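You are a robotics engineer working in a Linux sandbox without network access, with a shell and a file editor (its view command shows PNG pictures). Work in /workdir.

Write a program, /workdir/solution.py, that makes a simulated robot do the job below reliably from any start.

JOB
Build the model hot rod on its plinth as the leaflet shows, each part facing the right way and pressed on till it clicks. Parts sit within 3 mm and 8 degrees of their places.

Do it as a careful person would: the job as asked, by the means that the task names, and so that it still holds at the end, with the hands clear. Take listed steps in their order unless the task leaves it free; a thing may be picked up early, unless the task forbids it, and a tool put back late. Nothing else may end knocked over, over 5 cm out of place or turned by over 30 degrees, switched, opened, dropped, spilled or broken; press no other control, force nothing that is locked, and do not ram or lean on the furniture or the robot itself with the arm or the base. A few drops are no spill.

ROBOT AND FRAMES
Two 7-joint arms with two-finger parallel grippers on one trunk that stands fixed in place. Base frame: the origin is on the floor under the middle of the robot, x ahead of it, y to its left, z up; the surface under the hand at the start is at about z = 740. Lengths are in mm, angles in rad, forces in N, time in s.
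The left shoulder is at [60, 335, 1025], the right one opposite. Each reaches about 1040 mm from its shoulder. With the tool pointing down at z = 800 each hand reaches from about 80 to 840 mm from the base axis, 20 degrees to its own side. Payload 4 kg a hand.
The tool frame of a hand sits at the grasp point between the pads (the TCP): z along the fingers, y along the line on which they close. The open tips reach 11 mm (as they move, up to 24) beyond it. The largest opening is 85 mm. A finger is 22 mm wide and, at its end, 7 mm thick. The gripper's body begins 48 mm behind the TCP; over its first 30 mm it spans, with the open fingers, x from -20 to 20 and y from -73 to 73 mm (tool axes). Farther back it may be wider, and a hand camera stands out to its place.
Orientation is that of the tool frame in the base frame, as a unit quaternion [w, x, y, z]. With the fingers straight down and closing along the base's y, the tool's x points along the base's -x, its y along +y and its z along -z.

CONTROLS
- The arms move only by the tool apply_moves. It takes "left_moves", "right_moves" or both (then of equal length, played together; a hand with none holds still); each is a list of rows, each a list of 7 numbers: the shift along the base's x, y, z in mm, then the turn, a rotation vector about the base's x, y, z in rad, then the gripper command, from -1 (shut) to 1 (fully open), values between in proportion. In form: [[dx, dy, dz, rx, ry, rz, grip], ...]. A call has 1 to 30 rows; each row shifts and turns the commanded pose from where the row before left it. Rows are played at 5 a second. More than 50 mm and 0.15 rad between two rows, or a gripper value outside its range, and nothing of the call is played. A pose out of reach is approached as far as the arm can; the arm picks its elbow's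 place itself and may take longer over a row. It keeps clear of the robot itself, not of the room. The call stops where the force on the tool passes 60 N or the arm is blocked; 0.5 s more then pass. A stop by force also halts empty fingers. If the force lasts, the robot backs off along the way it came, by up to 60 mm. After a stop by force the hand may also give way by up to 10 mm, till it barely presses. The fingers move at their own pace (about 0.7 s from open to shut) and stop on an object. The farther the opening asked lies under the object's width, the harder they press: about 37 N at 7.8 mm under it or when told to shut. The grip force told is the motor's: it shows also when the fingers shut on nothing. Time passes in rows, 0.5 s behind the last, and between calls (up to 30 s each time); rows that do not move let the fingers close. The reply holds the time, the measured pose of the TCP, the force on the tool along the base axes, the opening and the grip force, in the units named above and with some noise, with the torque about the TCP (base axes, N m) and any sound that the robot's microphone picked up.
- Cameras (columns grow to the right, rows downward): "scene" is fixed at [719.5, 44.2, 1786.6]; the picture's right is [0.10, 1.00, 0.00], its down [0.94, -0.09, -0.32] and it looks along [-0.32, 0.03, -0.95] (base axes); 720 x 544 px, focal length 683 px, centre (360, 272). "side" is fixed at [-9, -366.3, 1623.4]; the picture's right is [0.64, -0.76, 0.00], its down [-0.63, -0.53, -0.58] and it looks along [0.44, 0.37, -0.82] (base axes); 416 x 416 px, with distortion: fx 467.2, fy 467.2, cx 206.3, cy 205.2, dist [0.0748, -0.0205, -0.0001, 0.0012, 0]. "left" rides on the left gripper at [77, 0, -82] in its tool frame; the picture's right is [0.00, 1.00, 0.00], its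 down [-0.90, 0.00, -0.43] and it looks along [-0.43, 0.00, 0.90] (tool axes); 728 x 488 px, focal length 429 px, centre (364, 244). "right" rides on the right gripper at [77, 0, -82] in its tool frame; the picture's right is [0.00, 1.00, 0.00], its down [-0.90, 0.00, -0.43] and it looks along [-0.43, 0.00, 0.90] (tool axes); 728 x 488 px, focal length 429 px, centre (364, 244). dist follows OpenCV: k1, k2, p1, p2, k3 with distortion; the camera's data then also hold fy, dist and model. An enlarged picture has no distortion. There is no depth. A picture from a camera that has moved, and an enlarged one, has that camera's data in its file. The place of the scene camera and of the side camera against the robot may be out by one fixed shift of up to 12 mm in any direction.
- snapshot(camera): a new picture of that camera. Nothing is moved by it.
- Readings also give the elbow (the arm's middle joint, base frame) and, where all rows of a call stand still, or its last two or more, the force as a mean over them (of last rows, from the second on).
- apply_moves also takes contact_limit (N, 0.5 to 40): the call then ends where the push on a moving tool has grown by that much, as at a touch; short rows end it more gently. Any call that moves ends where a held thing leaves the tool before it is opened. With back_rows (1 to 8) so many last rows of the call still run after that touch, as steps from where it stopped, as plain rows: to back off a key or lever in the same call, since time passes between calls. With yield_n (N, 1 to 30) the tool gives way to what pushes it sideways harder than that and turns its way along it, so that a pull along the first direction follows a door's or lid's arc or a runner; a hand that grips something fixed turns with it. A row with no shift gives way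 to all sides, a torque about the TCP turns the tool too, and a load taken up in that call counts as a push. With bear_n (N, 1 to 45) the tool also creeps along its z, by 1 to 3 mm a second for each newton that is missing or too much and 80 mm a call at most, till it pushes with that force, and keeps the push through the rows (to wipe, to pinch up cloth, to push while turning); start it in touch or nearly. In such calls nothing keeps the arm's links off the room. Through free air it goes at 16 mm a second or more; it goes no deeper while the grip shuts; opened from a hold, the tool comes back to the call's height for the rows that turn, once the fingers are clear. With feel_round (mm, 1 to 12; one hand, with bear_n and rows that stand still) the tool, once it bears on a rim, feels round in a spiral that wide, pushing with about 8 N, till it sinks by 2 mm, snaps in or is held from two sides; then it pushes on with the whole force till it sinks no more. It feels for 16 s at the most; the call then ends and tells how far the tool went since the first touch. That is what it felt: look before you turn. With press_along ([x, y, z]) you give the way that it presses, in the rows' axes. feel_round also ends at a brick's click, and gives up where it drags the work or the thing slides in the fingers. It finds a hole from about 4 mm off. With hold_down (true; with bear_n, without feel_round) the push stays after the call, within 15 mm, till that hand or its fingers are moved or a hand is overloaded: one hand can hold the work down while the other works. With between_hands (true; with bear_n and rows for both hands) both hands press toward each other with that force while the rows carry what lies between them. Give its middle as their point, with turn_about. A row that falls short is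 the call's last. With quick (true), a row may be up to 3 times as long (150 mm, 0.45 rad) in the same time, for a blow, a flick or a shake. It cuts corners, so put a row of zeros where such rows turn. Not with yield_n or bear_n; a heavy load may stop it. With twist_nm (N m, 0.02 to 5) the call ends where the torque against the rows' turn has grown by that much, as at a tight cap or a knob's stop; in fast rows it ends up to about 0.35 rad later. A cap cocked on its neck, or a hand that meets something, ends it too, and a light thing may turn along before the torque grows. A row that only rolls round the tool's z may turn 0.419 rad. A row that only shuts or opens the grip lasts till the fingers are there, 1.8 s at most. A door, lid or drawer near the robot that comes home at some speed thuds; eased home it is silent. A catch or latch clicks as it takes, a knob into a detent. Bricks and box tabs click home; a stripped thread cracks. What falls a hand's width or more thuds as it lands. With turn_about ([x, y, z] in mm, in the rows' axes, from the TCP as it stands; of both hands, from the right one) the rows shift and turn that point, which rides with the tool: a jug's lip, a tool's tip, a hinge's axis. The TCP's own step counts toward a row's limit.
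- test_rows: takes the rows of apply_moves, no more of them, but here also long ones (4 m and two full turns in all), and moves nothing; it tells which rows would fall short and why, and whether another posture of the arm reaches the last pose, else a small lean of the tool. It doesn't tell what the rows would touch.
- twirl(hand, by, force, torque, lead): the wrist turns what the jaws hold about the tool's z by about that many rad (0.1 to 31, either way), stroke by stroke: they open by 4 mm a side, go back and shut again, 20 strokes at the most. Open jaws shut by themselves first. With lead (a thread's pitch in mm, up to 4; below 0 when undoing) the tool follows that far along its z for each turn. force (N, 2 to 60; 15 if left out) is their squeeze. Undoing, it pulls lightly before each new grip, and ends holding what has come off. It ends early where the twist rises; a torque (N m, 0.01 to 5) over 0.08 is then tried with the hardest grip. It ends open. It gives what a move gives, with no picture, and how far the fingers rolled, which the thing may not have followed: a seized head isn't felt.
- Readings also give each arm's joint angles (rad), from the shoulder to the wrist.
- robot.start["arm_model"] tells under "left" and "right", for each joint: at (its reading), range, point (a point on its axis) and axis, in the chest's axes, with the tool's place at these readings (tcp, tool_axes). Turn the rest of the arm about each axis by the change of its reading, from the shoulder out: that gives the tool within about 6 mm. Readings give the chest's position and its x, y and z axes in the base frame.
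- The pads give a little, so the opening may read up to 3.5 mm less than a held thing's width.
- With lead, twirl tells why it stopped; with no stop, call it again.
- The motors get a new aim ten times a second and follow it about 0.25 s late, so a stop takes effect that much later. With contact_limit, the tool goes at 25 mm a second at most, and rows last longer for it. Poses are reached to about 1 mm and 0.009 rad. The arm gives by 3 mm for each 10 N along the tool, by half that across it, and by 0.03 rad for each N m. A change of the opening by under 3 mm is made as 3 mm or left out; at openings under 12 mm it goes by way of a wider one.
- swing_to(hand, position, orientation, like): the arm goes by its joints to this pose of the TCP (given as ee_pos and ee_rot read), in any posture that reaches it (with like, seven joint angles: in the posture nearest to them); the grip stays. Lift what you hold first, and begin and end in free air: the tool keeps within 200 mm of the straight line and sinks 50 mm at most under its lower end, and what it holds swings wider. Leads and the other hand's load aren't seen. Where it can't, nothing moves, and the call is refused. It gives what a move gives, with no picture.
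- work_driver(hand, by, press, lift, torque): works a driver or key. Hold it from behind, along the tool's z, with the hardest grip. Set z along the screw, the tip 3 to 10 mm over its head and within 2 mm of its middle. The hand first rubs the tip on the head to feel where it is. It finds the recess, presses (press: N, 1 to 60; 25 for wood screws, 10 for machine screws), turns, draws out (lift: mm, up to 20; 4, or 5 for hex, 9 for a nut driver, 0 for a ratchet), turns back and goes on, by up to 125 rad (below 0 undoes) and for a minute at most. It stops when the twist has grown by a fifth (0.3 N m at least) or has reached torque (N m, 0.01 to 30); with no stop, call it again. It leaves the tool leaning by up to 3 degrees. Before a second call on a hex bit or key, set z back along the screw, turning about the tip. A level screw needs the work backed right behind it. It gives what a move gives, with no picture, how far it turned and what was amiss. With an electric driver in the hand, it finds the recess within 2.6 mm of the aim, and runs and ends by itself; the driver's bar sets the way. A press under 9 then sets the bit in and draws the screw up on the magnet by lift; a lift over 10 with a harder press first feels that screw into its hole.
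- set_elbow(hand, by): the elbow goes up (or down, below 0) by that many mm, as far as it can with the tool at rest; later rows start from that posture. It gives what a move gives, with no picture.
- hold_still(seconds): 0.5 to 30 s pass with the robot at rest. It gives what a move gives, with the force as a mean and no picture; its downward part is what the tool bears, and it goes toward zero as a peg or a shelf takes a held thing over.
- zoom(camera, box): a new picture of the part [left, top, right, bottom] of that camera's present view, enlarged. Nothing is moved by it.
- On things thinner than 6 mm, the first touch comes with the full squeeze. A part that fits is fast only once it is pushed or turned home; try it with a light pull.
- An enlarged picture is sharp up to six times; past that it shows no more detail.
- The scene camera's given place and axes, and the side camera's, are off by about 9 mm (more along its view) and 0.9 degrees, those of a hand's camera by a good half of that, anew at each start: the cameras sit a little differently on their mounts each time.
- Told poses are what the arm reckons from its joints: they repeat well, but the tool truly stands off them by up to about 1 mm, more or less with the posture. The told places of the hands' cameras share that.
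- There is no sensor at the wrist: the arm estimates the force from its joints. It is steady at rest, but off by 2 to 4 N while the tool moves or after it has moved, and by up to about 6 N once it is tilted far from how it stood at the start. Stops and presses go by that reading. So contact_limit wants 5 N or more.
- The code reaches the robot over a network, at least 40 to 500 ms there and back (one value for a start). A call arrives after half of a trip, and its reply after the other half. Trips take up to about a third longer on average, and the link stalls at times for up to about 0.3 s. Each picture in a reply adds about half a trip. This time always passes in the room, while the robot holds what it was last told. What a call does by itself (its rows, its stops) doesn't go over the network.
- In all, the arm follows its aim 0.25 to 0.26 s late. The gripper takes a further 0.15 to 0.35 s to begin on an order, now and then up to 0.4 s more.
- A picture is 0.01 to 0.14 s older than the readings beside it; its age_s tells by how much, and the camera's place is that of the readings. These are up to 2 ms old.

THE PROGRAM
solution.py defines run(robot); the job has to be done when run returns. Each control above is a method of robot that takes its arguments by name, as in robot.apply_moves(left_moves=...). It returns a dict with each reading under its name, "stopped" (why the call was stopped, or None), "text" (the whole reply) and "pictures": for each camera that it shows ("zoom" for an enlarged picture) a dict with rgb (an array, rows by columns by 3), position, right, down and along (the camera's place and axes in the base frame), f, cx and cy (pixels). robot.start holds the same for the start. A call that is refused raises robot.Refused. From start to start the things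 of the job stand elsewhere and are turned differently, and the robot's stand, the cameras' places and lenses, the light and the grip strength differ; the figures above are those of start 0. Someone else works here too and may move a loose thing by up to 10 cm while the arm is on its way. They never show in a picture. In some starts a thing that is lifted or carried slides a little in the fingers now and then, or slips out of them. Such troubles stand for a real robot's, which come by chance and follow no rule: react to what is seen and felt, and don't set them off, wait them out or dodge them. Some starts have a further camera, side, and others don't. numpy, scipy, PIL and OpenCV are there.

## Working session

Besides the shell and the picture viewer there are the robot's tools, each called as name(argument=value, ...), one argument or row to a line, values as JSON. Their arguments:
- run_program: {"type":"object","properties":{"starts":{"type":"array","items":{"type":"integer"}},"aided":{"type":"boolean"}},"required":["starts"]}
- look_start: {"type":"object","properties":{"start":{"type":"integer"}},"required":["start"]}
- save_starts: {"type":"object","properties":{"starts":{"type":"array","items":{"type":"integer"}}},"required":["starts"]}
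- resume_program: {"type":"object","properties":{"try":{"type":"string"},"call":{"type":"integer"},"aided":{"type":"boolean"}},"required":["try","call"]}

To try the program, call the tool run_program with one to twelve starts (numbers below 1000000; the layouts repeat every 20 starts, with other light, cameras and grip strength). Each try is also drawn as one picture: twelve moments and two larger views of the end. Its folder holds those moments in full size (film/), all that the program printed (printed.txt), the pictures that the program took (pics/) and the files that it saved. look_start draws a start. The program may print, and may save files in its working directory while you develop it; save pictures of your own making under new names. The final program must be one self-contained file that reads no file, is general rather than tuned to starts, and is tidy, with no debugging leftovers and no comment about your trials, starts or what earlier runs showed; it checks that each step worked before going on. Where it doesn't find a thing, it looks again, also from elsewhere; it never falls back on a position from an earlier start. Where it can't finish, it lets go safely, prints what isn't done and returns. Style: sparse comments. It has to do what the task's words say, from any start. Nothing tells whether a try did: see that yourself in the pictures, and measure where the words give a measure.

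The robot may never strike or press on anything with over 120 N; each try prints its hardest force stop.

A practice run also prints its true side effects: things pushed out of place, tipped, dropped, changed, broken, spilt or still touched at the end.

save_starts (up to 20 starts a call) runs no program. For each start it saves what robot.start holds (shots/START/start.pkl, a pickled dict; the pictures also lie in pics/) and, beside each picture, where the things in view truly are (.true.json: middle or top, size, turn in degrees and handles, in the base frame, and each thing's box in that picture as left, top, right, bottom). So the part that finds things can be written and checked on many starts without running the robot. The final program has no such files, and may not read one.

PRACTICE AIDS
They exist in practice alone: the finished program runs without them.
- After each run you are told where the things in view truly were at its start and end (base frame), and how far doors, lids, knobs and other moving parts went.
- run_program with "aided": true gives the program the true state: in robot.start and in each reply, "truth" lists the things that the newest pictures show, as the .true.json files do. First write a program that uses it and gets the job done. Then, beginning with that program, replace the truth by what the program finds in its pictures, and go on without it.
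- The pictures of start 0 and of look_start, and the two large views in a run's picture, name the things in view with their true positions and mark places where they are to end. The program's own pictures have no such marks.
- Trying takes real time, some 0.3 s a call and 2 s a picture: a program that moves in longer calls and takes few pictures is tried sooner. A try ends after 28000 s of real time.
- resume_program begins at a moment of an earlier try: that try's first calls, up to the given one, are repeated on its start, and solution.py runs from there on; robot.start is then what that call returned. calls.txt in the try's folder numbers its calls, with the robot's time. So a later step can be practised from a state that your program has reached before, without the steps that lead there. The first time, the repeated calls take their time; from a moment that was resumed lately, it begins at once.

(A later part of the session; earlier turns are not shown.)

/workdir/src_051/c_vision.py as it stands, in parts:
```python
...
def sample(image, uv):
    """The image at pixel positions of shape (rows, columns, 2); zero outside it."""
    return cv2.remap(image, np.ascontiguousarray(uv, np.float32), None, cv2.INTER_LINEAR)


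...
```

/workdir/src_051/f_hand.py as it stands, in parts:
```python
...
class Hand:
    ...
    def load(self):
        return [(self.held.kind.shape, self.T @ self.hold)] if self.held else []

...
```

View /workdir/runs/057_start461/film.png

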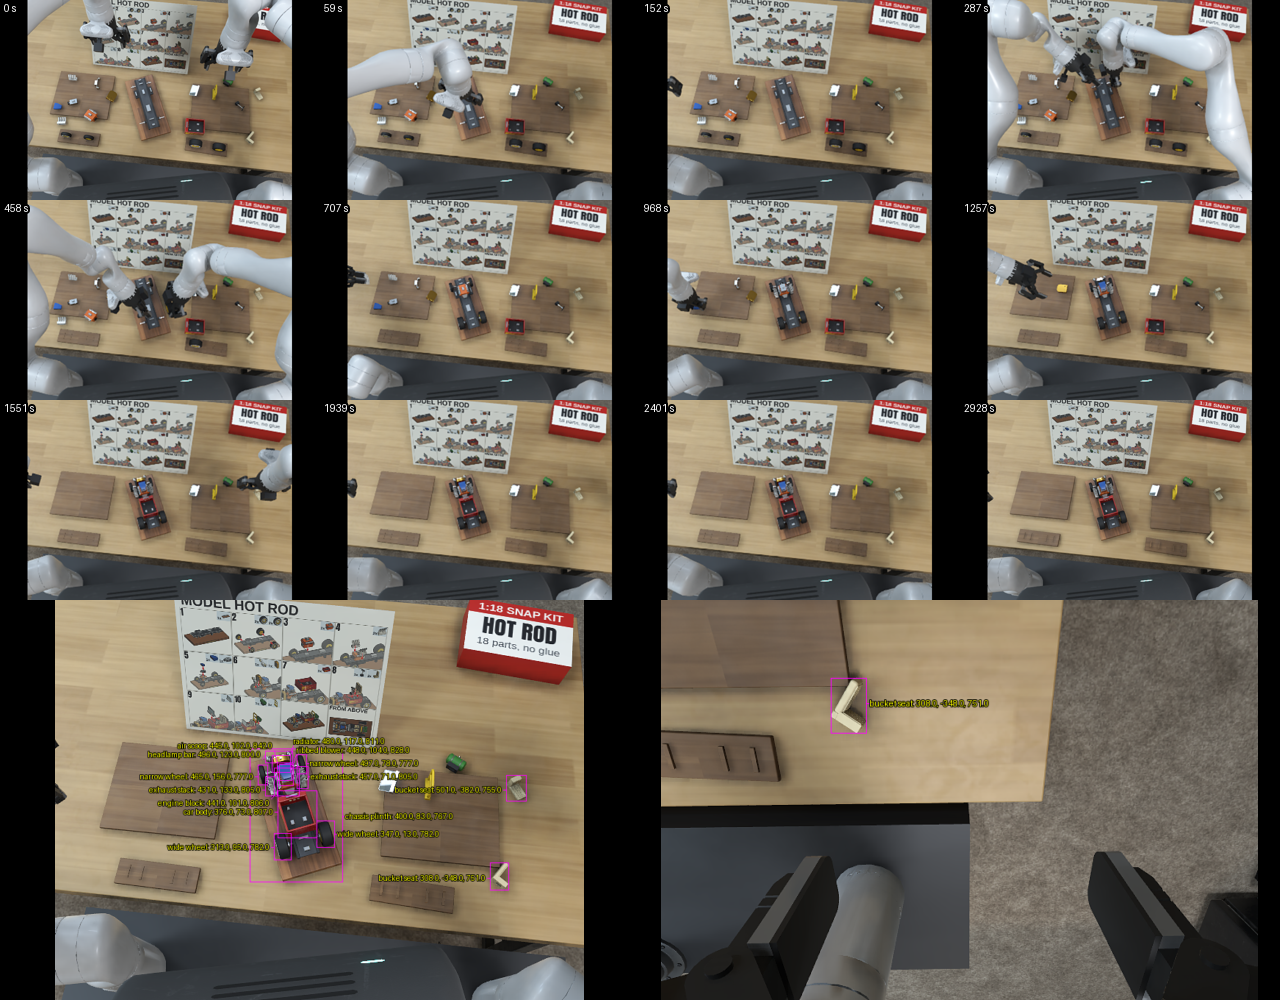

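View /tmp/ends.png

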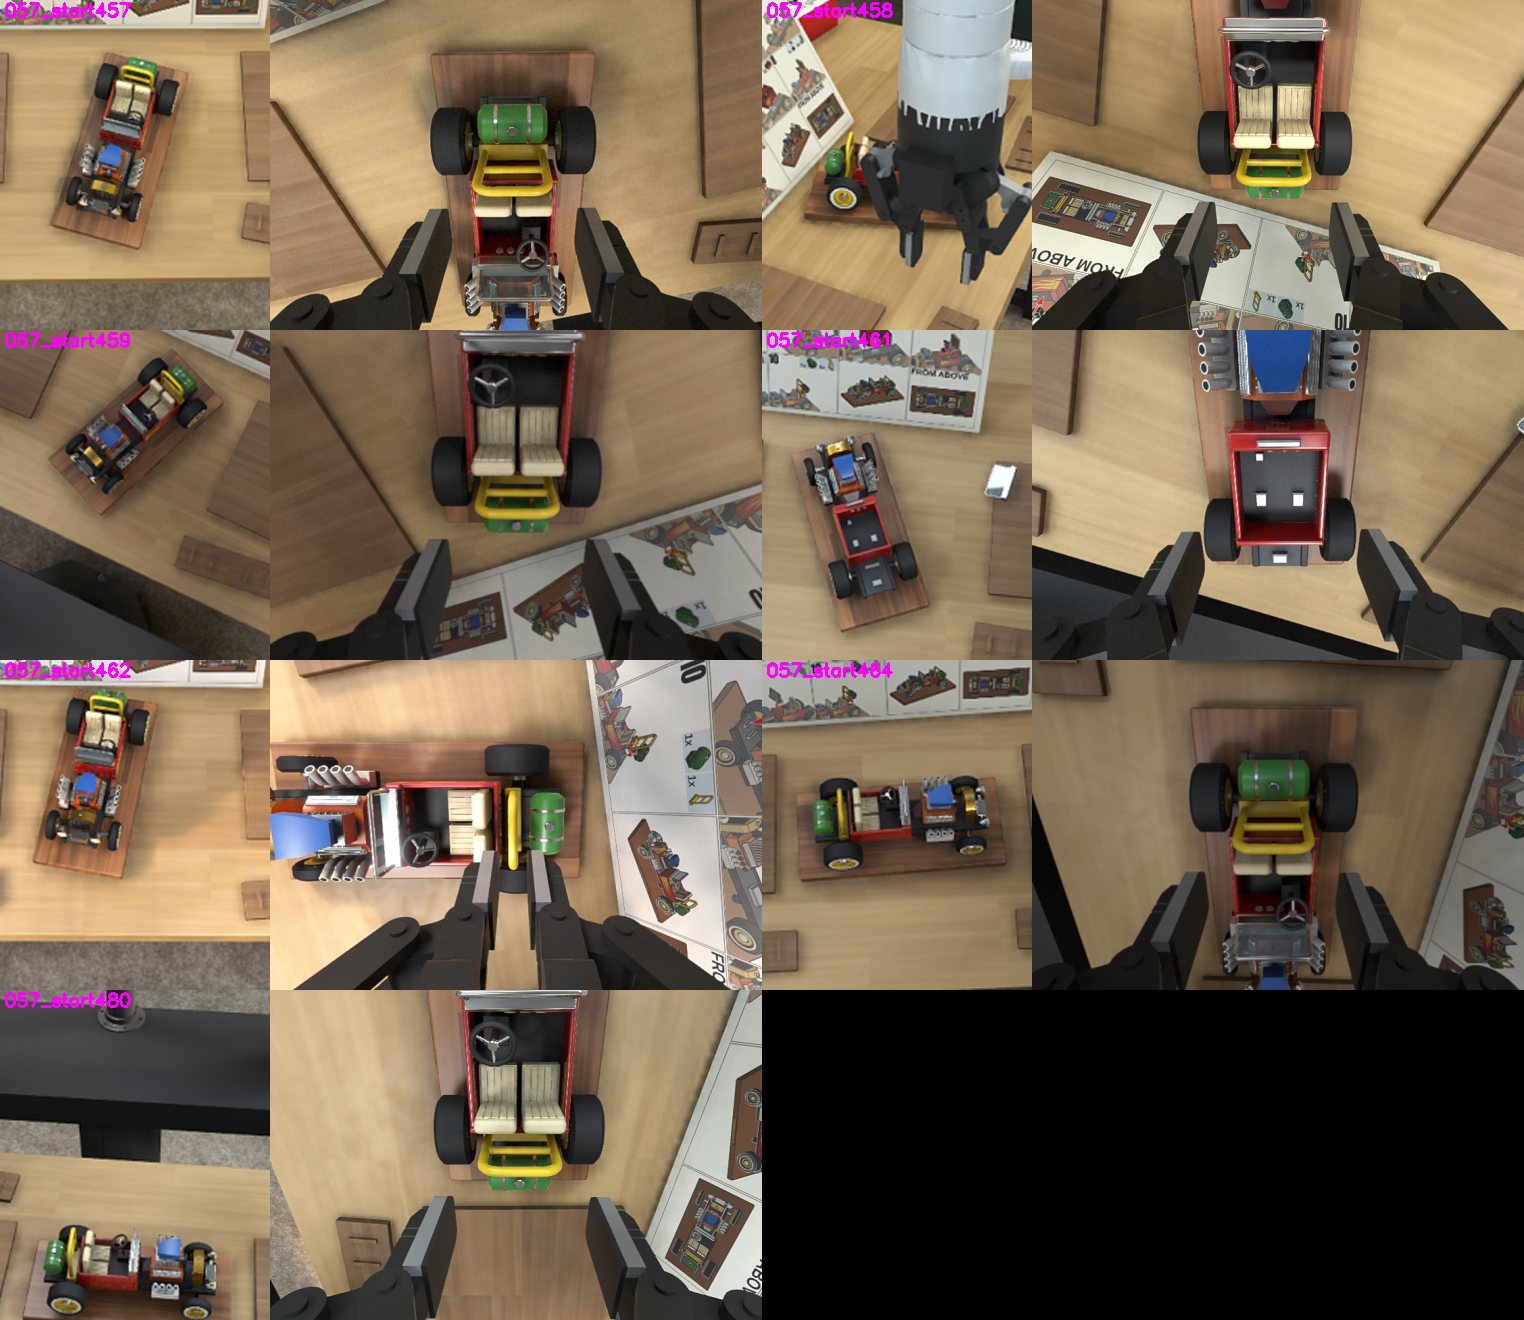

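```bash
cd /workdir && python3 - <<'E'
import cv2,numpy as np,json,glob
d='runs/057_start461/pics/'
row=[]
for n in (872,875,887,898,901,907):
    f=glob.glob(d+f'{n}_*.png')[0]; im=cv2.imread(f); j=json.load(open(f[:-3]+'json'))
    print(n,{k:np.round(v,2).tolist() for k,v in j.items() if k in('position','along','f')})
    s=min(500/im.shape[1],400/im.shape[0]); im=cv2.resize(im,None,fx=s,fy=s); c=np.zeros((400,500,3),np.uint8); c[:im.shape[0],:im.shape[1]]=im
    cv2.putText(c,str(n),(5,22),0,.7,(255,0,255),2); row.append(c)
cv2.imwrite('/tmp/a.png',np.vstack([np.hstack(row[:3]),np.hstack(row[3:])]))
E
sed -n 876,900p runs/057_start461/calls.txt | tr '\n' ';'; grep -n "def release_width" -B2 -A16 src/*.py | cut -d- -f3- | cut -c1-150
```

```text
876 1473.8 s apply_moves;877 1476.1 s apply_moves;878 1476.8 s apply_moves;879 1478.5 s apply_moves;880 1480.1 s apply_moves;881 1480.9 s apply_moves;882 1482.2 s apply_moves;883 1487.9 s swing_to;884 1493.0 s swing_to;885 1498.2 s swing_to;886 1499.3 s hold_still;887 1499.4 s zoom;888 1503.7 s apply_moves;889 1505.6 s apply_moves;890 1506.6 s apply_moves;891 1508.6 s apply_moves;892 1510.1 s apply_moves;893 1511.3 s apply_moves;894 1515.6 s swing_to;895 1516.9 s swing_to;896 1518.4 s apply_moves;897 1519.5 s hold_still;898 1519.5 s zoom;899 1520.8 s apply_moves;900 1521.8 s hold_still;

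src/j_plan.py:86:def release_width(part, grip, width, rest, T):
    """The width that the fingers have to clear: the whole part's, if it is to tip over from T into its rest."""
    tips = gap(T, part.kind.grasps.rests[rest])[1] > 0.1
    return min(2 * abs(apply(inverse(grip), part.kind.shape.corners)[:, 1]).max(), 76) if tips else width


def find_spot(cell, hand, part, grip, width, rest, T):
    """Where to let the part go, turned as T, so that it can be taken up well again; and a posture over there."""
    grasps, things, taker = part.kind.grasps, cell.things(part), part.routes.hand
    following = part.routes.next[rest]
    again, again_width = grasps.rests[rest] @ grasps.tools[following], grasps.widths[following]
    spots = free_spots(cell, hand, part, False) if taker is hand else [
        spot for owner in (hand, taker) for spot in free_spots(cell, owner, part, True)]
    options = [(pose(spot, turn(a * np.pi / 6 * Z)), cost) for spot, cost in spots for a in range(12)]
    if not options:
        return None
    places, costs = (np.array(v) for v in zip(*options))Traceback (most recent call last):
  File "<stdin>", line 5, in <module>
IndexError: list index out of range
```

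View /tmp/a.png

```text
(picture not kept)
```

```bash
cd /workdir && python3 - <<'E'
import cv2,numpy as np,json,glob,os
d='runs/057_start461/pics/'
fs=sorted(glob.glob(d+'*.png'),key=lambda f:int(os.path.basename(f).split('_')[0]))
print(len(fs),[os.path.basename(f) for f in fs[-3:]],[os.path.basename(f) for f in fs if 840<int(os.path.basename(f).split('_')[0])<915])
fs=[f for f in fs if 868<int(os.path.basename(f).split('_')[0])<915][:6]
row=[]
for f in fs:
    im=cv2.imread(f); j=json.load(open(f[:-3]+'json'))
    print(f,{k:np.round(v,2).tolist() for k,v in j.items() if k in('position','along','f')})
    s=min(500/im.shape[1],400/im.shape[0]); im=cv2.resize(im,None,fx=s,fy=s); c=np.zeros((400,500,3),np.uint8); c[:im.shape[0],:im.shape[1]]=im
    cv2.putText(c,os.path.basename(f),(5,22),0,.7,(255,0,255),2); row.append(c)
row+=[np.zeros((400,500,3),np.uint8)]*(6-len(row))
cv2.imwrite('/tmp/b.png',np.vstack([np.hstack(row[:3]),np.hstack(row[3:])]))
E
```

```text
718 ['1780_zoom.png', '1781_zoom.png', '1782_zoom.png'] ['847_zoom.png', '848_left.png', '852_zoom.png', '853_left.png', '869_left.png', '871_zoom.png', '878_zoom.png', '882_zoom.png', '894_zoom.png', '895_right.png', '899_zoom.png', '900_right.png']
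runs/057_start461/pics/869_left.png {'position': [406.8, 87.0, 982.5], 'along': [0.39, 0.16, -0.91], 'f': 428.9}
runs/057_start461/pics/871_zoom.png {'position': [406.8, 86.9, 982.5], 'along': [0.39, 0.16, -0.91], 'f': 857.9}
runs/057_start461/pics/878_zoom.png {'position': [366.9, -54.2, 949.0], 'along': [0.01, -0.42, -0.91], 'f': 686.3}
runs/057_start461/pics/882_zoom.png {'position': [287.3, -53.4, 947.6], 'along': [0.01, -0.43, -0.9], 'f': 686.3}
runs/057_start461/pics/894_zoom.png {'position': [446.6, 105.2, 1013.0], 'along': [-0.4, -0.17, -0.9], 'f': 428.9}
runs/057_start461/pics/895_right.png {'position': [446.7, 105.1, 1011.9], 'along': [-0.4, -0.17, -0.9], 'f': 428.9}
```

View /tmp/b.png

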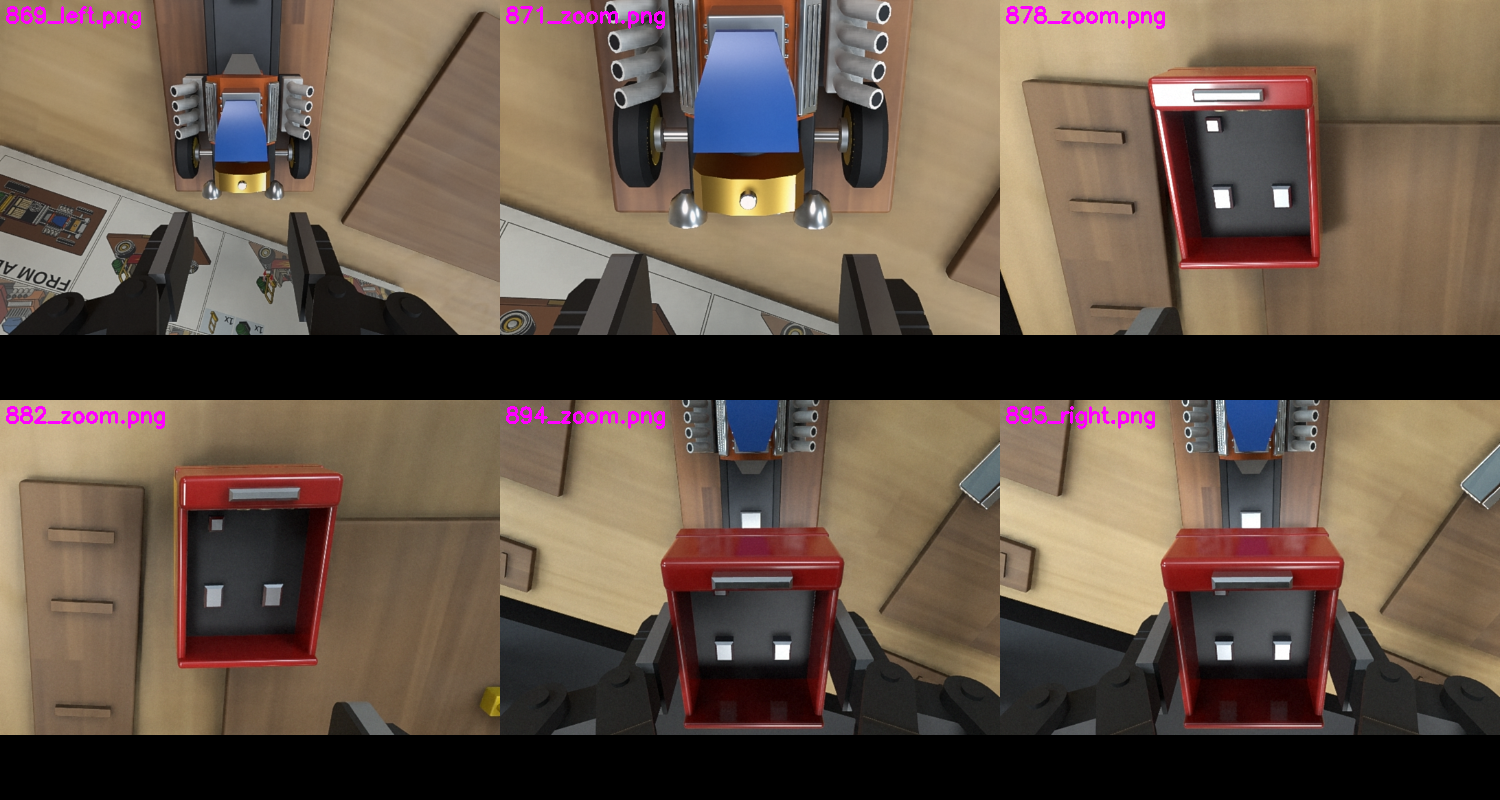

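```bash
cd /workdir && python3 - <<'E'
import cv2,numpy as np,json,glob,os
d='runs/057_start461/pics/'
fs=sorted(glob.glob(d+'*.png'),key=lambda f:int(os.path.basename(f).split('_')[0]))
fs=[f for f in fs if 921<int(os.path.basename(f).split('_')[0])<975][:8]
row=[]
for f in fs:
    im=cv2.imread(f); j=json.load(open(f[:-3]+'json'))
    print(f,{k:np.round(v,2).tolist() for k,v in j.items() if k in('position','along','f')})
    s=min(450/im.shape[1],310/im.shape[0]); im=cv2.resize(im,None,fx=s,fy=s); c=np.zeros((310,450,3),np.uint8); c[:im.shape[0],:im.shape[1]]=im
    cv2.putText(c,os.path.basename(f),(5,22),0,.7,(255,0,255),2); row.append(c)
cv2.imwrite('/tmp/b.png',np.vstack([np.hstack(row[:4]),np.hstack(row[4:])]))
E
```

```text
runs/057_start461/pics/925_zoom.png {'position': [370.1, -300.2, 941.0], 'along': [0.35, 0.27, -0.9], 'f': 1143.8}
runs/057_start461/pics/929_zoom.png {'position': [418.7, -364.1, 940.2], 'along': [0.34, 0.27, -0.9], 'f': 1143.8}
runs/057_start461/pics/941_zoom.png {'position': [415.9, -345.4, 963.4], 'along': [0.0, 0.67, -0.74], 'f': 686.3}
runs/057_start461/pics/952_zoom.png {'position': [346.2, -240.7, 941.8], 'along': [0.43, 0.0, -0.9], 'f': 1143.8}
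runs/057_start461/pics/955_zoom.png {'position': [346.0, -320.4, 940.4], 'along': [0.43, 0.0, -0.9], 'f': 1143.8}
runs/057_start461/pics/961_zoom.png {'position': [364.5, -112.4, 1076.2], 'along': [0.22, -0.48, -0.85], 'f': 1143.8}
runs/057_start461/pics/962_zoom.png {'position': [364.5, -112.4, 1076.2], 'along': [0.22, -0.48, -0.85], 'f': 1143.8}
runs/057_start461/pics/963_zoom.png {'position': [364.5, -112.5, 1076.2], 'along': [0.22, -0.48, -0.85], 'f': 1143.8}
```

View /tmp/b.png

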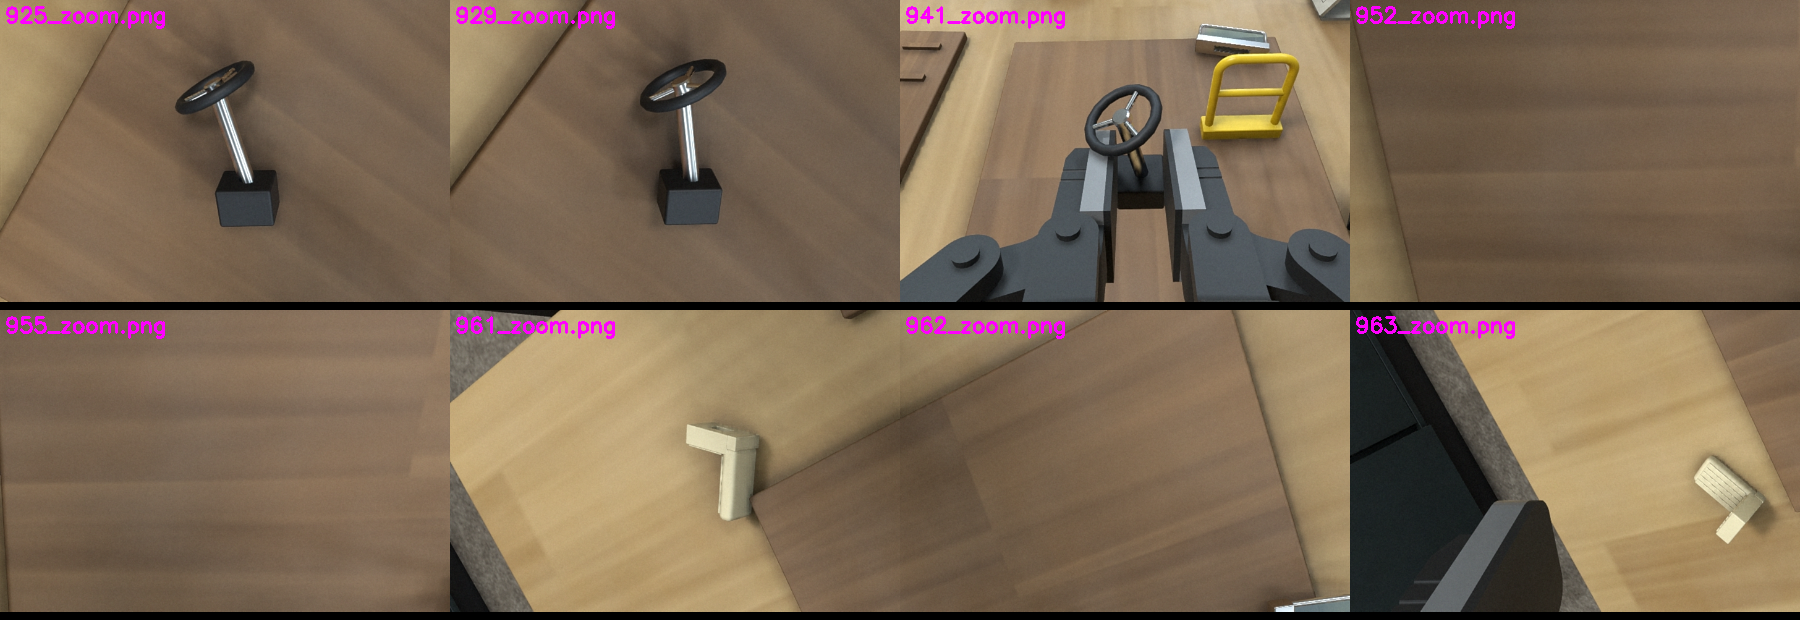

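```bash
cd /workdir && for d in runs/051_* runs/056_* runs/057_*; do cmp -s solution.py $d/solution.py || echo "differs $d"; done; python3 -m py_compile solution.py && echo compiles; ls -d runs/051_* runs/056_* runs/057_* | wc -l
for p in 'hot rod is built' 'left the tool|slipped out' 'not in the grip' 'did not get through' 'turned in the grip|no room' 'has been moved'; do echo "$p: $(grep -lE "$p" runs/05[167]_*/printed.txt | sed 's/.*start//; s/\/.*//' | tr '\n' ' ')"; done; grep -nEi 'debug|trial|start [0-9]|TODO|open\(' solution.py
```

```text
compiles
21
hot rod is built: 442 443 444 451 455 460 467 448 449 450 452 453 454 456 457 458 459 462 464 480 
left the tool|slipped out: 451 460 467 449 450 458 464 
not in the grip: 444 451 460 448 452 454 
did not get through: 451 455 450 452 
turned in the grip|no room: 443 456 464 
has been moved: 462 
```

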